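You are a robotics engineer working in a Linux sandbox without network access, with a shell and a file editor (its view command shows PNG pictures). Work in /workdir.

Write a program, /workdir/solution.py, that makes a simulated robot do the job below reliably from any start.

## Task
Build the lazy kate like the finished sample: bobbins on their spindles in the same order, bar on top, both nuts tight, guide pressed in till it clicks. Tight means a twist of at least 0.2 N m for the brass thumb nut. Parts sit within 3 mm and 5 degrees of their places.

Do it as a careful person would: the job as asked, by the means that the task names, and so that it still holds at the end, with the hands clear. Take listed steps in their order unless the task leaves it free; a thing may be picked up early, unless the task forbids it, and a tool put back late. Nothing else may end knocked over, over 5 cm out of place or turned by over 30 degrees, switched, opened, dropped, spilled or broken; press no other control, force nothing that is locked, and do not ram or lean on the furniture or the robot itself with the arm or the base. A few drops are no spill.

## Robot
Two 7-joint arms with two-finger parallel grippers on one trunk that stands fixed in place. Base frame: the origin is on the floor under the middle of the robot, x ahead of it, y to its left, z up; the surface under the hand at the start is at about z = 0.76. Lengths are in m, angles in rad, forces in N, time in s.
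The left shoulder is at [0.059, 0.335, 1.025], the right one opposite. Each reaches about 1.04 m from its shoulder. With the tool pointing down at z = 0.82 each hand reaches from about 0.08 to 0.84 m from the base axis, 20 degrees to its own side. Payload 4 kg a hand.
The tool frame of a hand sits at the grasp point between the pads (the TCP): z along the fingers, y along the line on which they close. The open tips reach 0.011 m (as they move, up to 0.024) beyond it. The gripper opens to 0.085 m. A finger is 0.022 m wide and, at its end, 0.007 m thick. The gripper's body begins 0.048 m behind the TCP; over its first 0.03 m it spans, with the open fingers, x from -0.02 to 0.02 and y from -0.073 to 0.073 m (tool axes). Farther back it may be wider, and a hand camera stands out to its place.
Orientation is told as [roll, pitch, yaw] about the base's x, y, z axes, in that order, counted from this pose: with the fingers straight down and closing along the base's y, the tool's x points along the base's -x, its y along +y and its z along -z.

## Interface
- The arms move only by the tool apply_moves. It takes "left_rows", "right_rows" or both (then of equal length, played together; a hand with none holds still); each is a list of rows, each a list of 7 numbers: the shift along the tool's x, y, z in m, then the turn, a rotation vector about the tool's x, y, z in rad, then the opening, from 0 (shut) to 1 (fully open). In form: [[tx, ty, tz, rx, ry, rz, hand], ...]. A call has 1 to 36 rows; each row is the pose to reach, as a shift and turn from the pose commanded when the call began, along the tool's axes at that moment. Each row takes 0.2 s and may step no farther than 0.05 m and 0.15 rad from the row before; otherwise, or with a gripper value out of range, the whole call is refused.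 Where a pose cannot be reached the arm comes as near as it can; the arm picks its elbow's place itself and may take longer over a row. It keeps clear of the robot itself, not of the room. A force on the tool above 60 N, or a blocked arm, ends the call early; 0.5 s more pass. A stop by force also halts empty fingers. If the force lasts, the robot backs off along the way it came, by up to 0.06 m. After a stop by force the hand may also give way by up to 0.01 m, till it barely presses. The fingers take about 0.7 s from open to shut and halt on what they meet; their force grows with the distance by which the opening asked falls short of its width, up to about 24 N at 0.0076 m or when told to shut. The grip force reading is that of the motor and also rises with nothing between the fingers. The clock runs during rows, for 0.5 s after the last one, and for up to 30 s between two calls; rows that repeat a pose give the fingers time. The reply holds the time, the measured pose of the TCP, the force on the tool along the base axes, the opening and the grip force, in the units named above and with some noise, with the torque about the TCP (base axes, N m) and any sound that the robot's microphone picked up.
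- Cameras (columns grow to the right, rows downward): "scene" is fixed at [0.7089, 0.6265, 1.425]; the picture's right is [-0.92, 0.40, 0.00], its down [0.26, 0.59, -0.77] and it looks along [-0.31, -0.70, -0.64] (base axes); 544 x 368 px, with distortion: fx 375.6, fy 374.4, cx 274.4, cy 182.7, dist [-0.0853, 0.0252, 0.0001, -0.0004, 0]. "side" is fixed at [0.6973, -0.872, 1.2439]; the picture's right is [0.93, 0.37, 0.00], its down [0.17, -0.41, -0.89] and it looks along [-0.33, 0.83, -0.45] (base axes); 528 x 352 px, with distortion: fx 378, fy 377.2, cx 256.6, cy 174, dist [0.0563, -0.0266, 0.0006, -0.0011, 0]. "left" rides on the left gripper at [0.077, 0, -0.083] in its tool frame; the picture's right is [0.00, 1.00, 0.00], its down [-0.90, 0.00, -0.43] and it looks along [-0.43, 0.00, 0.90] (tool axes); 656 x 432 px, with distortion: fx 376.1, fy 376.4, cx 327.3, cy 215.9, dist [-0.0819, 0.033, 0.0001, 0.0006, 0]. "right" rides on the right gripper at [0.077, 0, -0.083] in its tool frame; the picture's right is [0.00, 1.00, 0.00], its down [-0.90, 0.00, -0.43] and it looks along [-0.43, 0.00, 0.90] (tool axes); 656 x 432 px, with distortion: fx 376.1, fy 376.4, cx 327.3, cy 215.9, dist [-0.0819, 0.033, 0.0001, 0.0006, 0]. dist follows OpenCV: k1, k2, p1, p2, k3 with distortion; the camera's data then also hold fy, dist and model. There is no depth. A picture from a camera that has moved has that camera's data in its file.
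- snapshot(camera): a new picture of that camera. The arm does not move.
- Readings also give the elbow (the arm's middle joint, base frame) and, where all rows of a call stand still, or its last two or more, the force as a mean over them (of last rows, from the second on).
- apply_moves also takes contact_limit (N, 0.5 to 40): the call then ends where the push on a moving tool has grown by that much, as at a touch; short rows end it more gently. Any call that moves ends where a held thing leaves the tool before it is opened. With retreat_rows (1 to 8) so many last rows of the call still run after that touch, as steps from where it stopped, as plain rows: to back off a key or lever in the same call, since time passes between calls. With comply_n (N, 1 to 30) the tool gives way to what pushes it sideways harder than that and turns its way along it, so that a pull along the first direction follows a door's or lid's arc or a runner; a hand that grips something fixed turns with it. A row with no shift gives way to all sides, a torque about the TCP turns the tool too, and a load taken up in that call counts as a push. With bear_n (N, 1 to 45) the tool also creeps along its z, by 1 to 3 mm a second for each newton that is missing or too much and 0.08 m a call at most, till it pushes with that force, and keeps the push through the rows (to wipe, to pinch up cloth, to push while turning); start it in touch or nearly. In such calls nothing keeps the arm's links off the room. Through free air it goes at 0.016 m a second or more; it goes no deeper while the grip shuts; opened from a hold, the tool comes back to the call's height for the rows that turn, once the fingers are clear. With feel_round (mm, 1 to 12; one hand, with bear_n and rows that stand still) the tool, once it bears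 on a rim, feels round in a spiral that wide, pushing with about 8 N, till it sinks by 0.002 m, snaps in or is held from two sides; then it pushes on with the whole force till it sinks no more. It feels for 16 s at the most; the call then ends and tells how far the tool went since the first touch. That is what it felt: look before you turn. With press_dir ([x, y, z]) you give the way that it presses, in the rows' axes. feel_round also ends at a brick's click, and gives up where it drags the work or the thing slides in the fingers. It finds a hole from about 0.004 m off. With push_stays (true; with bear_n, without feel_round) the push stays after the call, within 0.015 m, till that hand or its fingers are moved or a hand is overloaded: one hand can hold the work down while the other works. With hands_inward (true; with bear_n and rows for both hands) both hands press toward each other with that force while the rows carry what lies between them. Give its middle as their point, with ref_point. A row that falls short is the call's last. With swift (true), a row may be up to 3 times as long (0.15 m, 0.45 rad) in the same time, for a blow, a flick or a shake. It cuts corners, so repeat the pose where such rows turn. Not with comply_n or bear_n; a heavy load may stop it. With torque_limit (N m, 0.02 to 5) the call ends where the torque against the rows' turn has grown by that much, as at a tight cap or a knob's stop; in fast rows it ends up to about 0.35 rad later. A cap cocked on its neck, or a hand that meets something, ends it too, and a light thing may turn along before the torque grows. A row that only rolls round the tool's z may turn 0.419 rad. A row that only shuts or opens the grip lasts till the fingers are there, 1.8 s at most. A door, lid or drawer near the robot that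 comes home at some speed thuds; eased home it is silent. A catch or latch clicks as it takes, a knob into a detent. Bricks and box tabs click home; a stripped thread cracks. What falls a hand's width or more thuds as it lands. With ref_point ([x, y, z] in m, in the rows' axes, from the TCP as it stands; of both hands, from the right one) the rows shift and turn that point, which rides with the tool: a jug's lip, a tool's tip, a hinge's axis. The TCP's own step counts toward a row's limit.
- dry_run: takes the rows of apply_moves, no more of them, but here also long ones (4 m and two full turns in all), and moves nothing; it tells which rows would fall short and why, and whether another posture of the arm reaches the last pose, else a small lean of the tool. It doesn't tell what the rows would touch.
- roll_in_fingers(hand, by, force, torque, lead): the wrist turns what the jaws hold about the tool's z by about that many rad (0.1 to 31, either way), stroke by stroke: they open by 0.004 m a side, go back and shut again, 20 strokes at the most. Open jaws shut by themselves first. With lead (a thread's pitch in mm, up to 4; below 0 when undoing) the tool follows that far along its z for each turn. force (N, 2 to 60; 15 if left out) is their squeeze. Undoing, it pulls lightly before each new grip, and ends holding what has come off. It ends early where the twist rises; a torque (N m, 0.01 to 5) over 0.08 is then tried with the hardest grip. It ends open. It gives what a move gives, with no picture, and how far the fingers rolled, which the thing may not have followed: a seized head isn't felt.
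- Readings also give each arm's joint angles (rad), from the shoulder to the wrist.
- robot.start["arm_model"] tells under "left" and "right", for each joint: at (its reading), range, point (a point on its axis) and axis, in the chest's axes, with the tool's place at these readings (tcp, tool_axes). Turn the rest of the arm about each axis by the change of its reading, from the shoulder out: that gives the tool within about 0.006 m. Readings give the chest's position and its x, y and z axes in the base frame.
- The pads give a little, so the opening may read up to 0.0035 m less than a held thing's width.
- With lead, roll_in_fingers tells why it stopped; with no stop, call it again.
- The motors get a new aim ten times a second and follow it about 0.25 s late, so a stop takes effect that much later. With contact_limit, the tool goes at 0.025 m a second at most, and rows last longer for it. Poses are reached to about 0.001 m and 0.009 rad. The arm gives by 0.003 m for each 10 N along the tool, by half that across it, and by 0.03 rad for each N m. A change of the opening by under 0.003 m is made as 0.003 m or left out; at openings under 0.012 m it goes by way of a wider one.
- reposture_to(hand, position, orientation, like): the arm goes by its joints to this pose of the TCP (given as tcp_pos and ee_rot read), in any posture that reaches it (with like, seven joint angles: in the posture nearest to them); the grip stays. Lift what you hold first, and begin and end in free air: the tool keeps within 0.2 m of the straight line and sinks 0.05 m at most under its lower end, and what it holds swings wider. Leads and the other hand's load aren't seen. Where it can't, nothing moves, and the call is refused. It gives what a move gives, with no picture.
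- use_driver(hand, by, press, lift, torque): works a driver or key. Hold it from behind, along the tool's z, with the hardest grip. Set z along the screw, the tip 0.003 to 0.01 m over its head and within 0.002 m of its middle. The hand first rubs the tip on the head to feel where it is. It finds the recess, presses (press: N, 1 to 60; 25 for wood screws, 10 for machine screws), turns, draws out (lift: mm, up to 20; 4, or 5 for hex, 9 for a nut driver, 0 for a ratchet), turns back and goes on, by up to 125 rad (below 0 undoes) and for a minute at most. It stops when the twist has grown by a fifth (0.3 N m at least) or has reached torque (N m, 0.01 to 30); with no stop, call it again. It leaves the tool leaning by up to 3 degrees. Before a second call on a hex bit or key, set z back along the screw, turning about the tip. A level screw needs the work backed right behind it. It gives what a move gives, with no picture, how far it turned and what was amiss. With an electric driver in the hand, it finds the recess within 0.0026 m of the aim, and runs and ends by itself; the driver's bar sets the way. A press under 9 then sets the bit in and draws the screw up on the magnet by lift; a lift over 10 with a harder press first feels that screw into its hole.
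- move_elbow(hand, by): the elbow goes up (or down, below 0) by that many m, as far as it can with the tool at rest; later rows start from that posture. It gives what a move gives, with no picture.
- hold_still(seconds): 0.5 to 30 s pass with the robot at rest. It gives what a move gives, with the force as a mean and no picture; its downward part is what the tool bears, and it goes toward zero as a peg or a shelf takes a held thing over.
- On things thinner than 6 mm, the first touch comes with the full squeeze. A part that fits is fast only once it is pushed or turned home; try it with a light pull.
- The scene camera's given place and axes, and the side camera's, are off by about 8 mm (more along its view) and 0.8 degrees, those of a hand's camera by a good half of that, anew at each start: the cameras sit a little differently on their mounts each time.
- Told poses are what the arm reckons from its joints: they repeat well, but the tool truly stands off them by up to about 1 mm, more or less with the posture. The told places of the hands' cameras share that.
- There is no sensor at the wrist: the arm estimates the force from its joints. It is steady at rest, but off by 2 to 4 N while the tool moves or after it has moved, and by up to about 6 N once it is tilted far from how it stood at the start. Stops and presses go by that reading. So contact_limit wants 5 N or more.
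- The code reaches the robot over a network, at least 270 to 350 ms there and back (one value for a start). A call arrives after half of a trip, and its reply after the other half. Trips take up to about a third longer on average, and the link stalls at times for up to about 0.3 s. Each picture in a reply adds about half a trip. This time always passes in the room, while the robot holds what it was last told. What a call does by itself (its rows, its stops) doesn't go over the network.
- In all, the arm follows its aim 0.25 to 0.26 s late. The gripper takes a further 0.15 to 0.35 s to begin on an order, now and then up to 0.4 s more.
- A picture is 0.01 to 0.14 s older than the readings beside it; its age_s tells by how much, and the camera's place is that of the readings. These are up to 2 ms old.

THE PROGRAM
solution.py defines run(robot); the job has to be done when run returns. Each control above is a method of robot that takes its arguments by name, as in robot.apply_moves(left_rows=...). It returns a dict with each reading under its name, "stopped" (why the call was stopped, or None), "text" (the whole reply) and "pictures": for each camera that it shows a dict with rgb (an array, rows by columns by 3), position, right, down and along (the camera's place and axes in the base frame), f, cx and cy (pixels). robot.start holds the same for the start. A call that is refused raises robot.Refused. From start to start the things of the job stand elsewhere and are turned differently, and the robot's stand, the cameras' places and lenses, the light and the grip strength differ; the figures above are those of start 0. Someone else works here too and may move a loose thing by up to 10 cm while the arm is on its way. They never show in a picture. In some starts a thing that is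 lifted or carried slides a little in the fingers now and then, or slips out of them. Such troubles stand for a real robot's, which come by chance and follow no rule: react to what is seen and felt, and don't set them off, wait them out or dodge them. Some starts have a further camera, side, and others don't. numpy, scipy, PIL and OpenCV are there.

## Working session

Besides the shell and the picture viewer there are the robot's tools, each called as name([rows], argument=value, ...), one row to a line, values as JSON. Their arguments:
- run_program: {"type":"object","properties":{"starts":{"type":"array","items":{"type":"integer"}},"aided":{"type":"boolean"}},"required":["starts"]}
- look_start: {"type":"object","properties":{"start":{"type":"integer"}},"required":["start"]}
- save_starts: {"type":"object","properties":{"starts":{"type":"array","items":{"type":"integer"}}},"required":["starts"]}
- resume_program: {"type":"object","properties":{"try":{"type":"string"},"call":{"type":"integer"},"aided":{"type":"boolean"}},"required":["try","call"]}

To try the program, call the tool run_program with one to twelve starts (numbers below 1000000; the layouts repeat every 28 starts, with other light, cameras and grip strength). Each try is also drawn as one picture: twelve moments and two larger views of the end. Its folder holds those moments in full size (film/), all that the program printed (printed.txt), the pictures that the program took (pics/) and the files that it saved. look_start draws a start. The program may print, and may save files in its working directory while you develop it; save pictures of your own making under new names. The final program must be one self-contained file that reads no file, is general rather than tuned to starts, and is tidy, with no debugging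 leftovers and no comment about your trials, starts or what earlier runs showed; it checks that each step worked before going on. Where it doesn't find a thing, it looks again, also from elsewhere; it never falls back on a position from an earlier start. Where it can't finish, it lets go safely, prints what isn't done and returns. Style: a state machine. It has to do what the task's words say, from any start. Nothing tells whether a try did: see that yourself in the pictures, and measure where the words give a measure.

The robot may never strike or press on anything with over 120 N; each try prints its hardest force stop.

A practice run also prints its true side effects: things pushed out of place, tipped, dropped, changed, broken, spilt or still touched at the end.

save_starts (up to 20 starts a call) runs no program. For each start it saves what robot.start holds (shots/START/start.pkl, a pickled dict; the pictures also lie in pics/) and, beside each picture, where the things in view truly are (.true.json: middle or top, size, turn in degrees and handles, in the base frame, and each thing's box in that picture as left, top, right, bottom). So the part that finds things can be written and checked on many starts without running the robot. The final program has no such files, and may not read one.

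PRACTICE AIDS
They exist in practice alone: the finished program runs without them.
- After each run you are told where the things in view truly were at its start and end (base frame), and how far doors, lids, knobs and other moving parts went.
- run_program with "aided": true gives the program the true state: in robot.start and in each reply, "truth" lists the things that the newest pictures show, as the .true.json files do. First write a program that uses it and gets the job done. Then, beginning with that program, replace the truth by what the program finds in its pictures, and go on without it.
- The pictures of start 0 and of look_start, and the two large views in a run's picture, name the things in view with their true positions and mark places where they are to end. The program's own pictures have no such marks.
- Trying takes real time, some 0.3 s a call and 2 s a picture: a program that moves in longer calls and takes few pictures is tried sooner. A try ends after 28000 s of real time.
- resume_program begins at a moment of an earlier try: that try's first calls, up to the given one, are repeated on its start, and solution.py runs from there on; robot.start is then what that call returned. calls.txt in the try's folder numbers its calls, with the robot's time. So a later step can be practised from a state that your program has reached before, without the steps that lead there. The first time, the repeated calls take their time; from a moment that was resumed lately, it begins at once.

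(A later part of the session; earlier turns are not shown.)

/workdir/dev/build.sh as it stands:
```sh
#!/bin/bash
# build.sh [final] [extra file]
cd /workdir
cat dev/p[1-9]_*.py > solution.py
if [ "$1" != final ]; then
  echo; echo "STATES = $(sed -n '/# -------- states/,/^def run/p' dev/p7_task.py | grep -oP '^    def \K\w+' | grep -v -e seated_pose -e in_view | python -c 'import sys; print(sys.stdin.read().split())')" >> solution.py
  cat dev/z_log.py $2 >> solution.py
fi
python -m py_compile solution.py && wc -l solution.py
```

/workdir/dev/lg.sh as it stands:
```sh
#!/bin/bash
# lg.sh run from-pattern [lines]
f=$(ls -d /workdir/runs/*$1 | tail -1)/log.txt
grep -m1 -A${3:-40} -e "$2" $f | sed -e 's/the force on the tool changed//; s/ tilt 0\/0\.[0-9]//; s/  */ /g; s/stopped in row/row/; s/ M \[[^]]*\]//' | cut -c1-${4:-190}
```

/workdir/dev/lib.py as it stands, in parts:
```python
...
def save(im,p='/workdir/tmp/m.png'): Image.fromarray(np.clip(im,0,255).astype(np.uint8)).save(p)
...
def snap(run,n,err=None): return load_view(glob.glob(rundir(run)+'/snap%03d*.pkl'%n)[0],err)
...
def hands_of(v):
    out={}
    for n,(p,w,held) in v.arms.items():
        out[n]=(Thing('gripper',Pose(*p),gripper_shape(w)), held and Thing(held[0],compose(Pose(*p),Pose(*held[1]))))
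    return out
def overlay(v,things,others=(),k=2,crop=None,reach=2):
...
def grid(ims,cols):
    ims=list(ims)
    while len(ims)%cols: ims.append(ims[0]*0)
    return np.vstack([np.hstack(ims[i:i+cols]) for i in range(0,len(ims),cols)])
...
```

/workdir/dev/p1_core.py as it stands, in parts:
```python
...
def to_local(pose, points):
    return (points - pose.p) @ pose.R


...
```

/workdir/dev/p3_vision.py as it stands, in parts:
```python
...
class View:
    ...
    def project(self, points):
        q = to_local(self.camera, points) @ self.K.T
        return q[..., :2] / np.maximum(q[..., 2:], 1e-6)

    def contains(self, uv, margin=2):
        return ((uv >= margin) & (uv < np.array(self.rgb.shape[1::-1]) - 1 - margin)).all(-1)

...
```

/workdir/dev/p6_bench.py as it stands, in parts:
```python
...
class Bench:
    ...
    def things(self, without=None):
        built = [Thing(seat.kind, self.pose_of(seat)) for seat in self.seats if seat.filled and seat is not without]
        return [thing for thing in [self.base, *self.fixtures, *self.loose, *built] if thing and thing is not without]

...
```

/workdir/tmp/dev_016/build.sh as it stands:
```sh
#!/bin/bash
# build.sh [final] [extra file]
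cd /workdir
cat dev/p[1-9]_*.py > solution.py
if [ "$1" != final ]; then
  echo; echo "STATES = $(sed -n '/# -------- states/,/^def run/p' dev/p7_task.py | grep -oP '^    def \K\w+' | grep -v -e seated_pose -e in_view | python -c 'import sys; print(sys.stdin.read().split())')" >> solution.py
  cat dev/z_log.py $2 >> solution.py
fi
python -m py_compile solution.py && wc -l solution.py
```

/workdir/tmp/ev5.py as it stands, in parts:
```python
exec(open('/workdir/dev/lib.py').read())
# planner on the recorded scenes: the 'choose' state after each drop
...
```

```bash
cd /workdir; dev/build.sh dev
```

```text
1913 solution.py
```

run_program(starts=[280,281,282,283,284,285,286,287,288,289,290,307])

```text
start 280: the program ran to its end; ended at 1406 s after 593 calls; force stops 0; side effects: none; picture: runs/028_start280/film.png
truly, at the start (base frame, m): wooden spindle middle [0.628, 0.303, 0.84], turned -73.0 degrees; red bobbin middle [0.496, 0.077, 0.809], turned 10.0 degrees; wooden spindle middle [0.642, 0.255, 0.84], turned -73.0 degrees; yellow bobbin middle [0.484, 0.208, 0.809], turned -56.0 degrees; wooden spindle middle [0.657, 0.207, 0.84], turned -73.0 degrees; blue bobbin middle [0.468, 0.305, 0.809], turned -171.0 degrees; top bar middle [0.484, -0.348, 0.767], turned -90.0 degrees; brass thumb nut middle [0.513, -0.178, 0.768], turned -10.0 degrees; brass thumb nut middle [0.462, -0.038, 0.768], turned -155.0 degrees; white thread guide middle [0.564, 0.222, 0.788], turned -47.0 degrees; spindle stand middle [0.65, 0.231, 0.776], turned -73.0 degrees; finished sample kate middle [0.633, -0.365, 0.854], turned -90.0 degrees; lazy kate base middle [0.613, -0.06, 0.842], turned -90.0 degrees
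truly, at the end (base frame, m): wooden spindle middle [0.635, -0.128, 0.843], turned -130.0 degrees; red bobbin middle [0.636, 0.007, 0.838], turned 12.0 degrees; wooden spindle middle [0.635, -0.06, 0.843], turned -76.0 degrees; yellow bobbin middle [0.635, -0.061, 0.838], turned -44.0 degrees; wooden spindle middle [0.635, 0.008, 0.843], turned -46.0 degrees; blue bobbin middle [0.635, -0.128, 0.838], turned -166.0 degrees; top bar middle [0.635, -0.061, 0.904], turned -90.0 degrees; brass thumb nut middle [0.635, 0.055, 0.919], turned -32.0 degrees; brass thumb nut middle [0.635, -0.175, 0.919], turned -179.0 degrees; white thread guide middle [0.577, -0.06, 0.801], turned -78.0 degrees; finished sample kate middle [0.633, -0.365, 0.854], turned -90.0 degrees; ball winder crank middle [0.76, -0.47, 0.823], turned to 0.0 degrees (shut 0.0, open 360.0); spindle stand middle [0.65, 0.23, 0.776], turned -73.0 degrees
truly, parts that move: ball winder chuck turns from 0 (shut) to 360 (open) degrees: 0 at the start, 0 to 0 on the way, 0 at the end; ball winder crank turns from 0 (shut) to 360 (open) degrees: 0 at the start, 0 to 0 on the way, 0 at the end
The lazy kate is built
..........

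start 281: the program ran to its end; ended at 1385 s after 593 calls; force stops 0; side effects: none; picture: runs/028_start281/film.png
truly, at the start (base frame, m): wooden spindle middle [0.615, 0.447, 0.84], turned -88.0 degrees; red bobbin middle [0.645, 0.579, 0.809], turned 11.0 degrees; wooden spindle middle [0.617, 0.397, 0.84], turned -88.0 degrees; yellow bobbin middle [0.533, 0.577, 0.809], turned 98.0 degrees; wooden spindle middle [0.619, 0.347, 0.84], turned -88.0 degrees; blue bobbin middle [0.521, 0.25, 0.809], turned 17.0 degrees; top bar middle [0.594, -0.205, 0.767], turned -90.0 degrees; brass thumb nut middle [0.527, 0.161, 0.768], turned 136.0 degrees; brass thumb nut middle [0.523, 0.067, 0.768], turned -166.0 degrees; white thread guide middle [0.651, 0.427, 0.788], turned 151.0 degrees; spindle stand middle [0.618, 0.372, 0.776], turned -88.0 degrees
truly, at the end (base frame, m): wooden spindle middle [0.685, 0.158, 0.843], turned -90.0 degrees; red bobbin middle [0.684, 0.157, 0.838], turned 44.0 degrees; wooden spindle middle [0.685, 0.09, 0.843], turned -152.0 degrees; yellow bobbin middle [0.685, 0.091, 0.838], turned 13.0 degrees; wooden spindle middle [0.685, 0.022, 0.843], turned -149.0 degrees; blue bobbin middle [0.684, 0.022, 0.838], turned 15.0 degrees; top bar middle [0.685, 0.09, 0.904], turned -90.0 degrees; brass thumb nut middle [0.684, -0.025, 0.919], turned 114.0 degrees; brass thumb nut middle [0.685, 0.205, 0.919], turned 170.0 degrees; white thread guide middle [0.627, 0.09, 0.801], turned 151.0 degrees; spindle stand middle [0.617, 0.375, 0.776], turned -88.0 degrees
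truly, parts that move: ball winder crank turns from 0 (shut) to 360 (open) degrees: 0 at the start, 0 to 0 on the way, 0 at the end; ball winder chuck turns from 0 (shut) to 360 (open) degrees: 0 at the start, 0 to 0 on the way, 0 at the end
The lazy kate is built
..........

start 282: the program ran to its end; ended at 1538 s after 681 calls; force stops 0; side effects: none; picture: runs/028_start282/film.png
truly, at the start (base frame, m): wooden spindle middle [0.698, 0.366, 0.84], turned -91.0 degrees; red bobbin middle [0.685, 0.492, 0.809], turned -81.0 degrees; wooden spindle middle [0.697, 0.316, 0.84], turned -91.0 degrees; yellow bobbin middle [0.607, 0.407, 0.809], turned -159.0 degrees; wooden spindle middle [0.695, 0.266, 0.84], turned -91.0 degrees; blue bobbin middle [0.615, 0.303, 0.809], turned 33.0 degrees; top bar middle [0.624, -0.298, 0.767], turned -74.0 degrees; brass thumb nut middle [0.624, 0.076, 0.768], turned -155.0 degrees; brass thumb nut middle [0.665, -0.078, 0.768], turned -176.0 degrees; white thread guide middle [0.617, 0.148, 0.788], turned -87.0 degrees; spindle stand middle [0.696, 0.291, 0.776], turned -91.0 degrees
truly, at the end (base frame, m): wooden spindle middle [0.784, -0.028, 0.843], turned -90.0 degrees; red bobbin middle [0.782, 0.109, 0.838], turned -139.0 degrees; wooden spindle middle [0.784, 0.04, 0.843], turned -78.0 degrees; yellow bobbin middle [0.783, 0.04, 0.838], turned 166.0 degrees; wooden spindle middle [0.783, 0.108, 0.843], turned -78.0 degrees; blue bobbin middle [0.784, -0.029, 0.838], turned 30.0 degrees; top bar middle [0.784, 0.041, 0.904], turned -89.0 degrees; brass thumb nut middle [0.785, -0.075, 0.919], turned -180.0 degrees; brass thumb nut middle [0.783, 0.155, 0.919], turned 159.0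 degrees; white thread guide middle [0.726, 0.04, 0.801], turned -88.0 degrees; spindle stand middle [0.696, 0.29, 0.776], turned -91.0 degrees
truly, parts that move: ball winder crank turns from 0 (shut) to 360 (open) degrees: 0 at the start, 0 to 0 on the way, 0 at the end; ball winder chuck turns from 0 (shut) to 360 (open) degrees: 0 at the start, 0 to 0 on the way, 0 at the end
left nut: the nut slipped out of the fingers
The lazy kate is built
..........

start 283: the program ran to its end; ended at 1449 s after 593 calls; force stops 0; side effects: none; picture: runs/028_start283/film.png
truly, at the start (base frame, m): wooden spindle middle [0.657, 0.324, 0.84], turned -93.0 degrees; red bobbin middle [0.572, 0.185, 0.809], turned -4.0 degrees; wooden spindle middle [0.654, 0.274, 0.84], turned -93.0 degrees; yellow bobbin middle [0.609, 0.443, 0.809], turned 130.0 degrees; wooden spindle middle [0.651, 0.224, 0.84], turned -93.0 degrees; blue bobbin middle [0.564, 0.281, 0.809], turned -42.0 degrees; top bar middle [0.574, -0.301, 0.767], turned -81.0 degrees; brass thumb nut middle [0.604, -0.044, 0.768], turned 14.0 degrees; brass thumb nut middle [0.6, -0.108, 0.768], turned 43.0 degrees; white thread guide middle [0.721, 0.399, 0.788], turned 124.0 degrees; lazy kate base middle [0.714, -0.01, 0.842], turned -90.0 degrees
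truly, at the end (base frame, m): wooden spindle middle [0.734, 0.058, 0.843], turned -64.0 degrees; red bobbin middle [0.734, 0.057, 0.838], turned 30.0 degrees; wooden spindle middle [0.734, -0.011, 0.843], turned -151.0 degrees; yellow bobbin middle [0.735, -0.011, 0.838], turned 55.0 degrees; wooden spindle middle [0.734, -0.079, 0.843], turned -152.0 degrees; blue bobbin middle [0.735, -0.079, 0.838], turned -51.0 degrees; top bar middle [0.734, -0.011, 0.904], turned -90.0 degrees; brass thumb nut middle [0.735, 0.105, 0.919], turned -17.0 degrees; brass thumb nut middle [0.734, -0.125, 0.919], turned 18.0 degrees; white thread guide middle [0.676, -0.01, 0.801], turned 124.0 degrees; spindle stand middle [0.653, 0.248, 0.776], turned -93.0 degrees; finished sample kate middle [0.734, -0.315, 0.854], turned -90.0 degrees
truly, parts that move: ball winder crank turns from 0 (shut) to 360 (open) degrees: 0 at the start, 0 to 0 on the way, 0 at the end; ball winder chuck turns from 0 (shut) to 360 (open) degrees: 0 at the start, 0 to 0 on the way, 0 at the end
The lazy kate is built
..........

start 284: the program ran to its end; ended at 1478 s after 633 calls; force stops 0; side effects: none; picture: runs/028_start284/film.png
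truly, at the start (base frame, m): wooden spindle middle [0.639, 0.293, 0.84], turned -95.0 degrees; red bobbin middle [0.466, 0.095, 0.809], turned -68.0 degrees; wooden spindle middle [0.635, 0.243, 0.84], turned -95.0 degrees; yellow bobbin middle [0.443, 0.304, 0.809], turned -64.0 degrees; wooden spindle middle [0.631, 0.193, 0.84], turned -95.0 degrees; blue bobbin middle [0.523, 0.224, 0.809], turned -86.0 degrees; top bar middle [0.486, -0.373, 0.767], turned 74.0 degrees; brass thumb nut middle [0.509, -0.114, 0.768], turned -127.0 degrees; brass thumb nut middle [0.516, -0.205, 0.768], turned -56.0 degrees; white thread guide middle [0.663, 0.213, 0.804], turned 89.0 degrees; spindle stand middle [0.633, 0.218, 0.776], turned -95.0 degrees; lazy kate base middle [0.613, -0.06, 0.842], turned -90.0 degrees; finished sample kate middle [0.633, -0.365, 0.854], turned -90.0 degrees; ball winder crank middle [0.76, -0.47, 0.823], turned to 0.0 degrees (shut 0.0, open 360.0); ball winder core middle [0.84, -0.03, 0.807], turned -90.0 degrees
truly, at the end (base frame, m): wooden spindle middle [0.636, -0.13, 0.843], turned -92.0 degrees; red bobbin middle [0.637, 0.007, 0.838], turned -49.0 degrees; wooden spindle middle [0.638, 0.006, 0.843], turned -58.0 degrees; yellow bobbin middle [0.636, -0.061, 0.838], turned -52.0 degrees; wooden spindle middle [0.637, -0.062, 0.843], turned -90.0 degrees; blue bobbin middle [0.636, -0.129, 0.838], turned 156.0 degrees; top bar middle [0.638, -0.062, 0.904], turned 89.0 degrees; brass thumb nut middle [0.635, -0.177, 0.919], turned -154.0 degrees; brass thumb nut middle [0.639, 0.053, 0.919], turned -93.0 degrees; white thread guide middle [0.579, -0.061, 0.801], turned 110.0 degrees; finished sample kate middle [0.633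, -0.365, 0.854], turned -90.0 degrees; ball winder crank middle [0.76, -0.47, 0.823], turned to 0.0 degrees (shut 0.0, open 360.0); spindle stand middle [0.632, 0.219, 0.776], turned -94.0 degrees
truly, parts that move: ball winder crank turns from 0 (shut) to 360 (open) degrees: 0 at the start, 0 to 0 on the way, 0 at the end; ball winder chuck turns from 0 (shut) to 360 (open) degrees: 0 at the start, 0 to 0 on the way, 0 at the end
middle bobbin: the part is not where it was
The lazy kate is built
..........

start 285: the program ran to its end; ended at 1447 s after 662 calls; force stops 0; side effects: none; picture: runs/028_start285/film.png
truly, at the start (base frame, m): wooden spindle middle [0.645, 0.367, 0.84], turned -69.0 degrees; red bobbin middle [0.539, 0.188, 0.809], turned 43.0 degrees; wooden spindle middle [0.662, 0.321, 0.84], turned -69.0 degrees; yellow bobbin middle [0.53, 0.361, 0.809], turned 62.0 degrees; wooden spindle middle [0.68, 0.274, 0.84], turned -69.0 degrees; blue bobbin middle [0.629, 0.449, 0.809], turned -146.0 degrees; top bar middle [0.566, -0.224, 0.767], turned -90.0 degrees; brass thumb nut middle [0.558, 0.015, 0.768], turned -63.0 degrees; brass thumb nut middle [0.502, -0.005, 0.768], turned -72.0 degrees; white thread guide middle [0.494, 0.452, 0.788], turned 172.0 degrees; spindle stand middle [0.671, 0.297, 0.776], turned -69.0 degrees; finished sample kate middle [0.683, -0.265, 0.854], turned -90.0 degrees; lazy kate base middle [0.664, 0.04, 0.842], turned -90.0 degrees
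truly, at the end (base frame, m): wooden spindle middle [0.685, -0.028, 0.843], turned -124.0 degrees; red bobbin middle [0.686, 0.107, 0.838], turned 47.0 degrees; wooden spindle middle [0.685, 0.04, 0.843], turned -75.0 degrees; yellow bobbin middle [0.685, 0.039, 0.838], turned 33.0 degrees; wooden spindle middle [0.685, 0.108, 0.843], turned -45.0 degrees; blue bobbin middle [0.684, -0.028, 0.838], turned 133.0 degrees; top bar middle [0.685, 0.039, 0.904], turned -90.0 degrees; brass thumb nut middle [0.685, 0.155, 0.919], turned -101.0 degrees; brass thumb nut middle [0.685, -0.075, 0.919], turned -97.0 degrees; white thread guide middle [0.627, 0.04, 0.801], turned 82.0 degrees; spindle stand middle [0.671, 0.296, 0.776], turned -69.0 degrees; finished sample kate middle [0.683, -0.265, 0.854], turned -90.0 degrees
truly, parts that move: ball winder crank turns from 0 (shut) to 360 (open) degrees: 0 at the start, 0 to 0 on the way, 0 at the end; ball winder chuck turns from 0 (shut) to 360 (open) degrees: 0 at the start, 0 to 0 on the way, 0 at the end; ball winder guide arm turns from 0 (shut) to 75 (open) degrees: 0 at the start, 0 to 0 on the way, 0 at the end
right nut: it found no way there; nothing moved
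left nut: the nut slipped out of the fingers
The lazy kate is built
..........

start 286: the program ran to its end; ended at 1432 s after 614 calls; force stops 0; side effects: none; picture: runs/028_start286/film.png
truly, at the start (base frame, m): wooden spindle middle [0.702, 0.328, 0.84], turned -98.0 degrees; red bobbin middle [0.594, 0.303, 0.809], turned -106.0 degrees; wooden spindle middle [0.696, 0.279, 0.84], turned -98.0 degrees; yellow bobbin middle [0.683, 0.459, 0.809], turned 145.0 degrees; wooden spindle middle [0.689, 0.229, 0.84], turned -98.0 degrees; blue bobbin middle [0.535, 0.405, 0.809], turned 71.0 degrees; top bar middle [0.518, -0.287, 0.767], turned -87.0 degrees; brass thumb nut middle [0.572, -0.175, 0.768], turned -112.0 degrees; brass thumb nut middle [0.583, -0.403, 0.768], turned 148.0 degrees; white thread guide middle [0.608, 0.18, 0.788], turned -133.0 degrees; lazy kate base middle [0.663, -0.01, 0.842], turned -90.0 degrees; finished sample kate middle [0.683, -0.315, 0.854], turned -90.0 degrees
truly, at the end (base frame, m): wooden spindle middle [0.685, 0.058, 0.843], turned -77.0 degrees; red bobbin middle [0.685, 0.057, 0.838], turned -139.0 degrees; wooden spindle middle [0.685, -0.01, 0.843], turned -103.0 degrees; yellow bobbin middle [0.685, -0.011, 0.838], turned 71.0 degrees; wooden spindle middle [0.685, -0.078, 0.843], turned 158.0 degrees; blue bobbin middle [0.685, -0.079, 0.838], turned 57.0 degrees; top bar middle [0.684, -0.011, 0.904], turned -90.0 degrees; brass thumb nut middle [0.685, -0.125, 0.919], turned -131.0 degrees; brass thumb nut middle [0.685, 0.105, 0.919], turned 127.0 degrees; white thread guide middle [0.627, -0.01, 0.801], turned -133.0 degrees; finished sample kate middle [0.683,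 -0.315, 0.854], turned -90.0 degrees
truly, parts that move: ball winder crank turns from 0 (shut) to 360 (open) degrees: 0 at the start, 0 to 0 on the way, 0 at the end; ball winder chuck turns from 0 (shut) to 360 (open) degrees: 0 at the start, 0 to 0 on the way, 0 at the end; ball winder guide arm turns from 0 (shut) to 75 (open) degrees: 0 at the start, 0 to 0 on the way, 0 at the end
left bobbin: the part is not where it was
The lazy kate is built
..........

start 287: the program ran to its end; ended at 2031 s after 1004 calls; force stops 0; side effects: none; picture: runs/028_start287/film.png
truly, at the start (base frame, m): wooden spindle middle [0.749, 0.276, 0.84], turned -95.0 degrees; red bobbin middle [0.57, 0.072, 0.809], turned 88.0 degrees; wooden spindle middle [0.745, 0.226, 0.84], turned -95.0 degrees; yellow bobbin middle [0.627, 0.371, 0.809], turned -19.0 degrees; wooden spindle middle [0.74, 0.176, 0.84], turned -95.0 degrees; blue bobbin middle [0.584, 0.208, 0.809], turned -158.0 degrees; top bar middle [0.557, -0.29, 0.767], turned -93.0 degrees; brass thumb nut middle [0.619, -0.026, 0.768], turned -22.0 degrees; brass thumb nut middle [0.621, -0.347, 0.768], turned 20.0 degrees; white thread guide middle [0.66, 0.131, 0.788], turned 24.0 degrees; spindle stand middle [0.743, 0.201, 0.776], turned -95.0 degrees; finished sample kate middle [0.733, -0.365, 0.854], turned -90.0 degrees; lazy kate base middle [0.713, -0.06, 0.842], turned -90.0 degrees
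truly, at the end (base frame, m): wooden spindle middle [0.733, -0.127, 0.843], turned -69.0 degrees; red bobbin middle [0.733, 0.009, 0.838], turned 120.0 degrees; wooden spindle middle [0.733, -0.06, 0.843], turned -89.0 degrees; yellow bobbin middle [0.733, -0.061, 0.838], turned -76.0 degrees; wooden spindle middle [0.733, 0.008, 0.843], turned -60.0 degrees; blue bobbin middle [0.732, -0.127, 0.838], turned -117.0 degrees; top bar middle [0.734, -0.06, 0.904], turned -90.0 degrees; brass thumb nut middle [0.733, 0.056, 0.919], turned -55.0 degrees; brass thumb nut middle [0.733, -0.174, 0.919], turned -17.0 degrees; white thread guide middle [0.68, 0.1, 0.77], turned 32.0 degrees; finished sample kate middle [0.733, -0.365, 0.854], turned -90.0 degrees
truly, parts that move: ball winder crank turns from 0 (shut) to 360 (open) degrees: 0 at the start, 0 to 0 on the way, 0 at the end; ball winder chuck turns from 0 (shut) to 360 (open) degrees: 0 at the start, 0 to 0 on the way, 0 at the end; ball winder guide arm turns from 0 (shut) to 75 (open) degrees: 0 at the start, 0 to 0 on the way, 0 at the end
right spindle: the part does not go on
right spindle: the part does not go on
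left bobbin: the bobbin slipped out of the fingers
right nut: the nut slipped out of the fingers
thread guide: the part cannot be reached
thread guide: the part cannot be reached
thread guide: the part cannot be reached
thread guide: the part cannot be reached
thread guide: the part cannot be reached
thread guide: the part cannot be reached
thread guide: the part cannot be reached
Not done: thread guide
..........

start 288: the program ran to its end; ended at 1532 s after 679 calls; force stops 1, the hardest at 60 N; side effects: none; picture: runs/028_start288/film.png
truly, at the start (base frame, m): wooden spindle middle [0.755, 0.228, 0.84], turned -108.0 degrees; red bobbin middle [0.573, 0.076, 0.809], turned 116.0 degrees; wooden spindle middle [0.74, 0.181, 0.84], turned -108.0 degrees; yellow bobbin middle [0.683, 0.314, 0.809], turned -164.0 degrees; wooden spindle middle [0.725, 0.133, 0.84], turned -108.0 degrees; blue bobbin middle [0.589, 0.236, 0.809], turned -72.0 degrees; top bar middle [0.559, -0.397, 0.767], turned 82.0 degrees; brass thumb nut middle [0.624, -0.382, 0.768], turned -148.0 degrees; brass thumb nut middle [0.623, -0.472, 0.768], turned -88.0 degrees; white thread guide middle [0.687, 0.117, 0.804], turned 131.0 degrees; lazy kate base middle [0.713, -0.11, 0.842], turned -90.0 degrees; finished sample kate middle [0.733, -0.415, 0.854], turned -90.0 degrees
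truly, at the end (base frame, m): wooden spindle middle [0.734, -0.042, 0.843], turned -78.0 degrees; red bobbin middle [0.733, -0.043, 0.838], turned 126.0 degrees; wooden spindle middle [0.734, -0.11, 0.843], turned -149.0 degrees; yellow bobbin middle [0.734, -0.11, 0.838], turned 143.0 degrees; wooden spindle middle [0.734, -0.178, 0.843], turned 175.0 degrees; blue bobbin middle [0.735, -0.178, 0.838], turned -39.0 degrees; top bar middle [0.734, -0.111, 0.904], turned 90.0 degrees; brass thumb nut middle [0.734, -0.225, 0.919], turned -177.0 degrees; brass thumb nut middle [0.734, 0.005, 0.919], turned -114.0 degrees; white thread guide middle [0.676, -0.11, 0.801], turned -29.0 degrees; finished sample kate middle [0.733, -0.415, 0.854], turned -90.0 degrees
truly, parts that move: ball winder crank turns from 0 (shut) to 360 (open) degrees: 0 at the start, 0 to 0 on the way, 0 at the end; ball winder chuck turns from 0 (shut) to 360 (open) degrees: 0 at the start, 0 to 0 on the way, 0 at the end; ball winder guide arm turns from 0 (shut) to 75 (open) degrees: 0 at the start, 0 to 0 on the way, 0 at the end
right bobbin: the part is not where it was
thread guide: the right hand met something
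The lazy kate is built
..........

start 289: the program ran to its end; ended at 1336 s after 587 calls; force stops 0; side effects: none; picture: runs/028_start289/film.png
truly, at the start (base frame, m): wooden spindle middle [0.688, 0.458, 0.84], turned -116.0 degrees; red bobbin middle [0.527, 0.226, 0.809], turned 99.0 degrees; wooden spindle middle [0.666, 0.413, 0.84], turned -116.0 degrees; yellow bobbin middle [0.626, 0.569, 0.809], turned 42.0 degrees; wooden spindle middle [0.645, 0.368, 0.84], turned -116.0 degrees; blue bobbin middle [0.531, 0.322, 0.809], turned -7.0 degrees; top bar middle [0.511, -0.237, 0.767], turned 95.0 degrees; brass thumb nut middle [0.542, 0.05, 0.768], turned -118.0 degrees; brass thumb nut middle [0.578, -0.221, 0.768], turned 120.0 degrees; white thread guide middle [0.701, 0.491, 0.788], turned -159.0 degrees; spindle stand middle [0.656, 0.391, 0.776], turned -116.0 degrees; finished sample kate middle [0.683, -0.215, 0.854], turned -90.0 degrees; lazy kate base middle [0.664, 0.09, 0.842], turned -90.0 degrees
truly, at the end (base frame, m): wooden spindle middle [0.685, 0.158, 0.843], turned -72.0 degrees; red bobbin middle [0.686, 0.158, 0.838], turned 127.0 degrees; wooden spindle middle [0.685, 0.09, 0.843], turned -175.0 degrees; yellow bobbin middle [0.685, 0.089, 0.838], turned -40.0 degrees; wooden spindle middle [0.685, 0.022, 0.843], turned -160.0 degrees; blue bobbin middle [0.686, 0.022, 0.838], turned -10.0 degrees; top bar middle [0.686, 0.09, 0.904], turned 90.0 degrees; brass thumb nut middle [0.685, 0.205, 0.919], turned -142.0 degrees; brass thumb nut middle [0.685, -0.025, 0.919], turned 87.0 degrees; white thread guide middle [0.627, 0.09, 0.801], turned 111.0 degrees; spindle stand middle [0.655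, 0.393, 0.776], turned -115.0 degrees
truly, parts that move: ball winder crank turns from 0 (shut) to 360 (open) degrees: 0 at the start, 0 to 0 on the way, 0 at the end; ball winder chuck turns from 0 (shut) to 360 (open) degrees: 0 at the start, 0 to 0 on the way, 0 at the end; ball winder guide arm turns from 0 (shut) to 75 (open) degrees: 0 at the start, 0 to 0 on the way, 0 at the end
The lazy kate is built
..........

start 290: the program ran to its end; ended at 1323 s after 578 calls; force stops 0; side effects: none; picture: runs/028_start290/film.png
truly, at the start (base frame, m): wooden spindle middle [0.666, 0.359, 0.84], turned -67.0 degrees; red bobbin middle [0.554, 0.181, 0.809], turned -176.0 degrees; wooden spindle middle [0.686, 0.313, 0.84], turned -67.0 degrees; yellow bobbin middle [0.63, 0.445, 0.809], turned -10.0 degrees; wooden spindle middle [0.706, 0.267, 0.84], turned -67.0 degrees; blue bobbin middle [0.565, 0.298, 0.809], turned 3.0 degrees; top bar middle [0.501, -0.174, 0.767], turned -86.0 degrees; brass thumb nut middle [0.575, -0.142, 0.768], turned -41.0 degrees; brass thumb nut middle [0.578, -0.305, 0.768], turned 153.0 degrees; white thread guide middle [0.493, 0.432, 0.788], turned -51.0 degrees; finished sample kate middle [0.683, -0.265, 0.854], turned -90.0 degrees; spindle stand middle [0.696, 0.29, 0.776], turned -67.0 degrees; lazy kate base middle [0.664, 0.04, 0.842], turned -90.0 degrees
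truly, at the end (base frame, m): wooden spindle middle [0.684, -0.028, 0.843], turned -77.0 degrees; red bobbin middle [0.685, 0.107, 0.838], turned -151.0 degrees; wooden spindle middle [0.685, 0.04, 0.843], turned -83.0 degrees; yellow bobbin middle [0.685, 0.04, 0.838], turned -79.0 degrees; wooden spindle middle [0.685, 0.108, 0.843], turned -45.0 degrees; blue bobbin middle [0.684, -0.029, 0.838], turned -56.0 degrees; top bar middle [0.685, 0.04, 0.904], turned -90.0 degrees; brass thumb nut middle [0.685, 0.155, 0.919], turned -63.0 degrees; brass thumb nut middle [0.684, -0.075, 0.919], turned 128.0 degrees; white thread guide middle [0.627, 0.04, 0.801], turned -142.0 degrees; finished sample kate middle [0.683, -0.265, 0.854], turned -90.0 degrees; spindle stand middle [0.696, 0.29, 0.776], turned -66.0 degrees
truly, parts that move: ball winder crank turns from 0 (shut) to 360 (open) degrees: 0 at the start, 0 to 0 on the way, 0 at the end; ball winder chuck turns from 0 (shut) to 360 (open) degrees: 0 at the start, 0 to 0 on the way, 0 at the end; ball winder guide arm turns from 0 (shut) to 75 (open) degrees: 0 at the start, 0 to 0 on the way, 0 at the end
The lazy kate is built
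..........

start 307: the program ran to its end; ended at 1404 s after 595 calls; force stops 0; side effects: none; picture: runs/028_start307/film.png
truly, at the start (base frame, m): wooden spindle middle [0.705, 0.273, 0.84], turned -84.0 degrees; red bobbin middle [0.585, 0.18, 0.809], turned -105.0 degrees; wooden spindle middle [0.711, 0.224, 0.84], turned -84.0 degrees; yellow bobbin middle [0.604, 0.333, 0.809], turned 34.0 degrees; wooden spindle middle [0.716, 0.174, 0.84], turned -84.0 degrees; blue bobbin middle [0.566, 0.088, 0.809], turned -154.0 degrees; top bar middle [0.572, -0.303, 0.767], turned -94.0 degrees; brass thumb nut middle [0.627, -0.449, 0.768], turned 13.0 degrees; brass thumb nut middle [0.595, -0.115, 0.768], turned 172.0 degrees; white thread guide middle [0.647, 0.135, 0.769], turned 97.0 degrees; spindle stand middle [0.713, 0.199, 0.776], turned -84.0 degrees
truly, at the end (base frame, m): wooden spindle middle [0.735, -0.127, 0.843], turned -79.0 degrees; red bobbin middle [0.734, 0.009, 0.838], turned -102.0 degrees; wooden spindle middle [0.734, -0.059, 0.843], turned -91.0 degrees; yellow bobbin middle [0.735, -0.059, 0.838], turned -24.0 degrees; wooden spindle middle [0.734, 0.008, 0.843], turned -60.0 degrees; blue bobbin middle [0.734, -0.127, 0.838], turned -138.0 degrees; top bar middle [0.734, -0.059, 0.904], turned -90.0 degrees; brass thumb nut middle [0.734, 0.055, 0.919], turned 39.0 degrees; brass thumb nut middle [0.735, -0.175, 0.919], turned 152.0 degrees; white thread guide middle [0.676, -0.06, 0.801], turned 161.0 degrees; finished sample kate middle [0.734, -0.365, 0.854], turned -90.0 degrees
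truly, parts that move: ball winder crank turns from 0 (shut) to 360 (open) degrees: 0 at the start, 0 to 0 on the way, 0 at the end; ball winder chuck turns from 0 (shut) to 360 (open) degrees: 0 at the start, 0 to 0 on the way, 0 at the end; ball winder guide arm turns from 0 (shut) to 75 (open) degrees: 0 at the start, 0 to 0 on the way, 0 at the end
The lazy kate is built
..........
```

```bash
cd /workdir; dev/lg.sh 028_start287 'calib' 75 230
```

```text
[24 48s] calib 4 share 0.93 [-0.0005 0.0003 -0.0037 -0.0023 0.005 -0.0046] no truth
[38 70s] calib 4 share 0.92 [ 0.0028 -0.001 -0.0083 -0.0022 -0.0048 0.0031] no truth
[38 70s] SURVEY right spindle
[64 102s] stock bas truth | sam truth | sta truth | bob truth | bob truth | bob truth | bar truth | spi truth | spi truth | spi truth | nut truth | nut truth | gui truth [1, 1, 1]
[64 102s] cpu 18
[67 126s] plan right spindle left from [0.7491 0.2766 0.8399] tilt 0.62 az -0.52 roll 0.00 -> 0.62 -0.43
[70 134s] pick spindle [18] share 1.00 n61 moved (-0.6,0.2,0.0) no truth
[85 164s] held spindle [19, 20, 21] share 0.82 n38 moved (-6.9,3.1,0.7) rot [0.0, -0.14, 0.0] no truth
[96 181s] held spindle [22, 23, 24] share 0.91 n43 moved (0.0,-0.0,0.0) rot [-0.001, -0.002, -0.001] no truth
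[102 189s] call left {'contact_limit': 7} p [0.7311, -0.1248, 0.9112] F [2.4, 0.7, 0.9] w 0.0096 row 5 (: 
[103 206s] call left {'bear_n': 10, 'feel_round': 4} p [0.7315, -0.1257, 0.9103] F [1.2, 0.3, 7.5] w 0.0096 
[104 209s] !! FAILED insert StepFailed('the part does not go on')
[104 209s] RECOVER right spindle
[105 210s] FIND_AGAIN right spindle
[122 240s] find_again base [25, 26, 27, 28] share 0.93 n928 moved (0.7,-2.9,1.0) no truth
[122 240s] find_again base [25, 26, 27, 28] share 0.93 n928 moved (0.7,-2.9,1.0) no truth
[125 249s] reposture_to right {'hand': 'right'} p [0.4398, -0.4499, 1.1003] F [-0.5, -1.2, -0.7] w 0.0852 
[135 269s] held spindle [29, 30, 31] share 0.80 n40 moved (-2.7,1.3,0.1) rot [-0.0, -0.004, -0.0] no truth
[141 277s] call left {'contact_limit': 7} p [0.7332, -0.1265, 0.9074] F [2.8, 1.5, 1.9] w 0.0096 row 6 (: 
[142 294s] call left {'bear_n': 10, 'feel_round': 4} p [0.7319, -0.1268, 0.9061] F [4.1, 2.3, 6.8] w 0.0096 
[143 297s] !! FAILED insert StepFailed('the part does not go on')
[143 297s] RECOVER right spindle
[144 298s] FIND_AGAIN right spindle
[173 354s] held spindle [36, 37, 38] share 0.94 n49 moved (0.9,-0.5,0.7) rot [-0.002, 0.043, -0.001] no truth
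[176 359s] call left {'contact_limit': 7} p [0.7346, -0.1279, 0.9051] F [2.4, 0.5, 3.1] w 0.0091 row 6 (: 
[176 359s] insert -> release left 14.0
[180 362s] check spindle [39, 40] share 0.00 n0 moved (0.0,0.0,0.0) no truth
[194 381s] check spindle [41, 42, 43, 44] share 0.98 n109 moved (-0.2,-0.2,-0.2) no truth
[197 392s] reposture_to left {'hand': 'left'} p [0.4403, 0.4503, 1.0999] F [0.8, 0.3, 1.7] w 0.0852 
[198 392s] plan middle spindle left from [0.7444 0.2267 0.8403] tilt 0.50 az -0.79 roll 0.00 -> 0.50 -0.69
[201 398s] pick spindle [45] share 0.98 n56 moved (-0.3,0.9,0.0) no truth
[212 421s] line_up base [47] share 0.87 n306 moved (1.4,-2.4,1.8) no truth
[215 426s] held spindle [46, 47, 48] share 0.97 n104 moved (-0.4,0.4,1.0) rot [-0.004, 0.001, -0.002] no truth
[218 431s] insert -> release left 1.0
[222 435s] check spindle [49, 50] share 0.95 n74 moved (-0.5,-0.5,-1.4) no truth
[225 442s] dry right row 1: the arm would meet the robot's body; short by 0.026 m and 0.0 rad; another posture 
[226 442s] dry right row 1: the arm would meet the robot's body; short by 0.026 m and 0.0 rad; another posture 
[227 444s] call right {} p [0.5658, -0.0133, 0.9465] F [1.0, -3.2, -2.7] w 0.0852 SHORT row 1 (row 1: the arm would meet the robot's body; short by 0.007 m and 0.0 rad)
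right jo [1.765, 1.203, 1.306, 1.862, -2.998, -0.253, 1.63]
[228 452s] reposture_to right {'hand': 'right'} p [0.4397, -0.4503, 1.1005] F [0.9, -2.7, -1.9] w 0.0852 
[229 452s] plan left spindle left from [0.74 0.1764 0.8397] tilt 0.50 az -0.26 roll 0.00 -> 0.50 0.35
[232 459s] pick spindle [51] share 1.00 n59 moved (-0.8,2.0,0.0) no truth
[240 473s] dry right row 13: the arm would meet the other arm; short by 0.017 m and 0.017 rad; no clear posture
[241 473s] dry right row 13: the arm would meet the other arm; short by 0.005 m and 0.0 rad; another posture of
[247 493s] held spindle [52, 53, 54] share 0.97 n104 moved (0.1,0.3,0.7) rot [-0.001, -0.005, -0.0] no truth
[252 500s] insert -> release left 0.7
[256 504s] check spindle [55, 56] share 0.97 n72 moved (0.2,0.1,-0.1) no truth
[259 515s] reposture_to left {'hand': 'left'} p [0.4397, 0.4502, 1.1] F [2.4, 0.6, 1.2] w 0.0223 
[262 527s] reposture_to right {'hand': 'right'} p [0.4401, -0.4501, 1.1002] F [0.3, -0.4, -1.1] w 0.0852 
[263 527s] plan right bobbin right from [0.5834 0.2112 0.8107] tilt 0.62 az 0.79 roll 0.00 -> 0.62 1.28
[266 538s] pick bobbin [57] share 1.00 n69 moved (0.8,-3.8,-0.4) no truth
[283 573s] held bobbin [58, 59, 60] share 0.83 n123 moved (-0.8,0.7,0.3) rot [0.007, -0.0, 0.006] no truth
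[287 582s] insert -> release left 44.7
[291 586s] check base [62] share 0.73 n229 moved (-0.4,2.7,-1.6) no truth
[291 586s] check bobbin [61, 62] share 0.93 n68 moved (-1.0,0.6,0.8) no truth
[294 597s] reposture_to right {'hand': 'right'} p [0.4398, -0.45, 1.0997] F [-0.2, -1.6, -1.8] w 0.0595 
[297 613s] reposture_to left {'hand': 'left'} p [0.4399, 0.4503, 1.0998] F [2.0, 1.2, -0.3] w 0.0852 
[298 613s] plan middle bobbin left from [0.6262 0.3725 0.809 ] tilt 0.50 az 0.00 roll 0.00 -> 0.50 -1.03
[301 620s] pick bobbin [63] share 1.00 n90 moved (-0.6,-1.0,-0.2) no truth
[309 642s] line_up base [64] share 0.85 n137 moved (-1.0,3.2,-0.0) no truth
[312 647s] line_up base [65] share 0.88 n312 moved (1.1,-3.0,0.3) no truth
[315 651s] held bobbin [64, 65, 66] share 0.85 n151 moved (0.2,1.3,1.5) rot [-0.001, -0.001, -0.0] no truth
[321 664s] insert -> release left 0.7
[325 668s] check bobbin [67, 68] share 0.92 n49 moved (0.0,-0.9,1.0) no truth
[330 680s] plan left bobbin right from [0.5691 0.0734 0.8085] tilt 0.50 az 0.79 roll 0.00 -> 0.50 1.11
[333 691s] pick bobbin [69] share 0.90 n90 moved (0.8,-2.5,0.6) no truth
[340 706s] call right {} p [0.6728, 0.0029, 0.918] F [-2.0, -2.0, -1.9] w 0.0317 row 16 d): the held thing left the tool 
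[340 706s] !! FAILED carry StepFailed('the bobbin slipped out of the fingers')
[340 706s] RECOVER left bobbin
[344 715s] SURVEY left bobbin
[382 764s] stock bas truth | sam truth | sta truth | bob truth | bar truth | nut truth | nut truth | gui truth LYING [0, 0, 1]
[382 764s] cpu 15
[385 784s] plan left bobbin right from [0.6243 0.0007 0.8084] tilt 0.50 az 0.52 roll 0.00 -> 0.50 1.07
[388 794s] pick bobbin [82] share 0.96 n90 moved (0.0,-1.8,0.6) no truth
[402 820s] held bobbin [83, 84, 85] share 0.99 n86 moved (0.7,0.6,1.0) rot [-0.007, 0.004, -0.004] no truth
[406 831s] insert -> release left 0.8
```

```bash
cd /workdir; dev/lg.sh 028_start288 'plan thread guide' 40 250; echo ======; grep -n -B8 -A12 'no way there' runs/028_start285/log.txt | cut -c1-230
```

```text
[604 1391s] plan thread guide right from [0.6486 0.1294 0.769 ] tilt -0.50 az 2.83 roll 0.00 -> 1.07 -0.00
[607 1402s] pick guide [87] share 0.94 n114 moved (2.0,-1.1,-0.6) no truth
[618 1427s] line_up base [88] share 0.59 n338 moved (-0.1,0.1,0.7) no truth
[618 1427s] line_up base [88] share 0.59 n338 moved (-0.1,0.1,0.7) no truth
[624 1438s] held guide [88, 89, 90] share 0.86 n143 moved (-0.7,-0.8,1.2) rot [-0.005, 0.004, -0.007] no truth
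[630 1446s] insert -> press left 0.7
[630 1446s] PRESS thread guide
[631 1450s] call right {'bear_n': 30} p [0.6591, -0.1104, 0.822] F [-9.3, -2.5, 29.3] w 0.0187 snap 
[632 1451s] call right {} p [0.6567, -0.1089, 0.8099] F [-1.2, 0.7, -0.3] w 0.0299 row 1 (): the force on the tool passed 
[632 1451s] !! FAILED release StepFailed('the right hand met something')
[632 1451s] RECOVER thread guide
[637 1468s] reposture_to right {'hand': 'right'} p [0.4401, -0.4502, 1.1005] F [-0.6, 1.2, -0.9] w 0.0421 
[637 1468s] SURVEY thread guide
[677 1522s] stock bas truth | sam truth | sta truth [0, 0, 0]
[677 1522s] FINISH thread guide
[679 1532s] END []
======
46-[275 558s]    pick bar [58] share 0.98 n127 moved (-0.3,0.5,0.7) no truth
47-[291 592s]    held bar [59, 60, 61] share 0.77 n337 moved (-0.1,-0.0,-2.4) rot [-0.006, 0.002, -0.0] no truth
48-[295 598s]    insert -> release left 0.4
49-[298 601s]    check base [62] share 0.41 n235 moved (0.0,0.0,-0.6) no truth
50-[298 601s]    check base [62] share 0.41 n235 moved (-0.0,0.0,-0.6) no truth
51-[299 601s]    check base [63] share 0.40 n393 moved (0.3,1.2,-0.7) no truth
52-[299 601s]    check base [63] share 0.40 n393 moved (0.3,1.2,-0.7) no truth
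53-[299 601s]    check bar [62, 63] share 0.82 n223 moved (-0.3,-0.2,0.2) no truth
54:[303 613s] !! FAILED choose Refused('it found no way there; nothing moved')
55-[303 613s] RECOVER right nut
56-[305 616s] SURVEY right nut
57-[308 631s]    reposture_to right {'hand': 'right'} p [0.4399, -0.45, 1.1005] F [1.3, 2.5, 1.1] M [-0.03, 0.62, -0.02] w 0.0851    
58-[348 684s]     stock bas truth | sam truth | sta truth | nut truth | nut truth | gui truth [0, 0, 0]
59-[351 699s]    plan right nut right  from [ 0.5025 -0.0059  0.7688] tilt 0.35 az 0.52 roll 0.00 -> 0.35 0.51
60-[354 707s]    pick nut [76] share 0.92 n146 moved (0.2,1.1,0.1) no truth
61-[368 734s]    held nut [77, 78, 79] share 0.90 n156 moved (0.1,-0.6,-0.8) rot [0.001, -0.022, 0.0] no truth
62-[371 738s]    insert -> release left 0.1
63-[375 742s]    check nut [80, 81] share 1.00 n230 moved (0.9,-0.0,0.5) no truth
64-[375 742s] REACH_NUT right nut
65-[382 758s]    reach_nut nut [82] share 1.00 n130 moved (0.9,0.2,0.1) no truth
66-[439 944s]    call right {'torque_limit': 0.5} p [0.6826, -0.0741, 0.9406] F [-0.3, -0.8, 1.8] M [0.37, 0.03, 0.25] w 0.0265 stopped in row 17 d): the torque grew by the amoun   
```

```bash
cd /workdir; cat > tmp/g1.py <<'E'
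exec(open('/workdir/dev/lib.py').read())
run=sys.argv[1]; c=np.array(eval(sys.argv[2])); a,b=int(sys.argv[3]),int(sys.argv[4])
ims=[]
for n in range(a,b):
    v=snap(run,n); uv=v.project(c)
    if v.contains(uv,5) and to_local(v.camera,c)[2]>0:
        im=cv2.getRectSubPix(v.rgb,(130,130),tuple(map(float,uv))); im=cv2.resize(im,None,fx=1.3,fy=1.3).clip(0,255).astype(np.uint8)
        ims.append(cv2.putText(im,v.name[:16],(2,12),0,0.4,(0,255,0),1))
print(len(ims)); save(grid(ims[:48],8))
E
python tmp/g1.py 028_start287 '[0.66,0.131,0.788]' 14 82; sed -n 628,636p runs/028_start288/calls.txt | cut -c1-400
```

```text
49
628 1442.6 s apply_moves
629 1443.8 s apply_moves
630 1445.8 s apply_moves
631 1449.6 s apply_moves
632 1450.9 s apply_moves
633 1452.1 s apply_moves
634 1453.7 s apply_moves
635 1454.1 s dry_run
636 1460.1 s apply_moves
```

View /workdir/tmp/m.png

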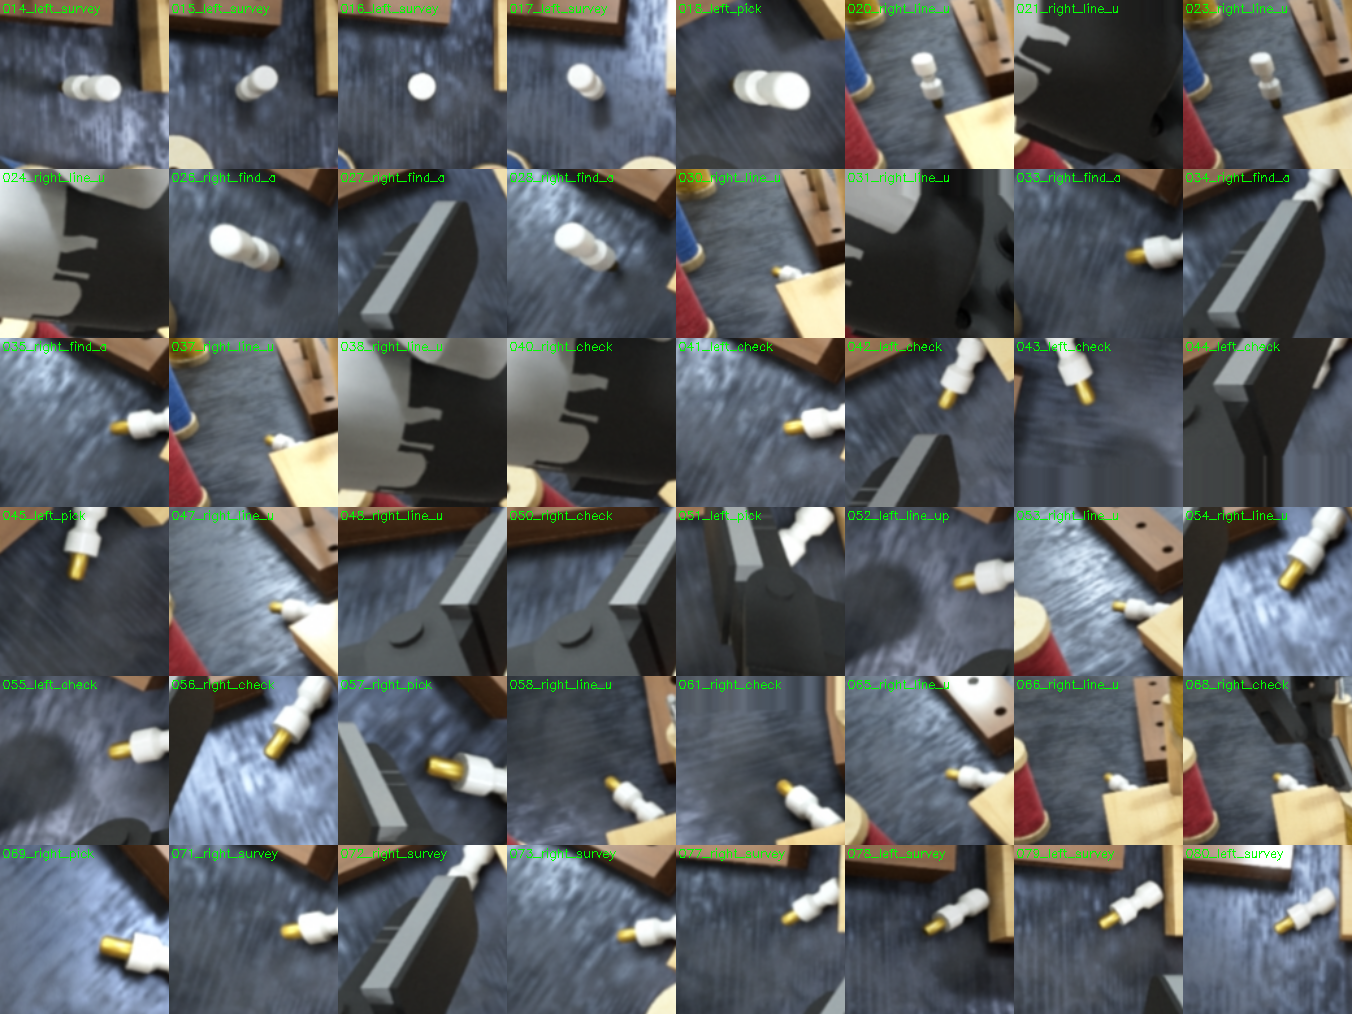

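```bash
cd /workdir; cat > tmp/g2.py <<'E'
exec(open('/workdir/dev/lib.py').read())
run=sys.argv[1]; ims=[]
for n in map(int,sys.argv[2:]):
    v=snap(run,n); H=hands_of(v); held=[h for g,h in H.values() if h]
    im=overlay(v,[v.things[0]]+held,v.things[1:]+[g for n_,(g,h) in H.items() if n_!=v.hand],k=1)
    ims.append(im)
save(grid(ims,3 if len(ims)>4 else 2))
E
python tmp/g2.py 028_start287 22 23 24 29 30 31
```

```text
(no output)
```

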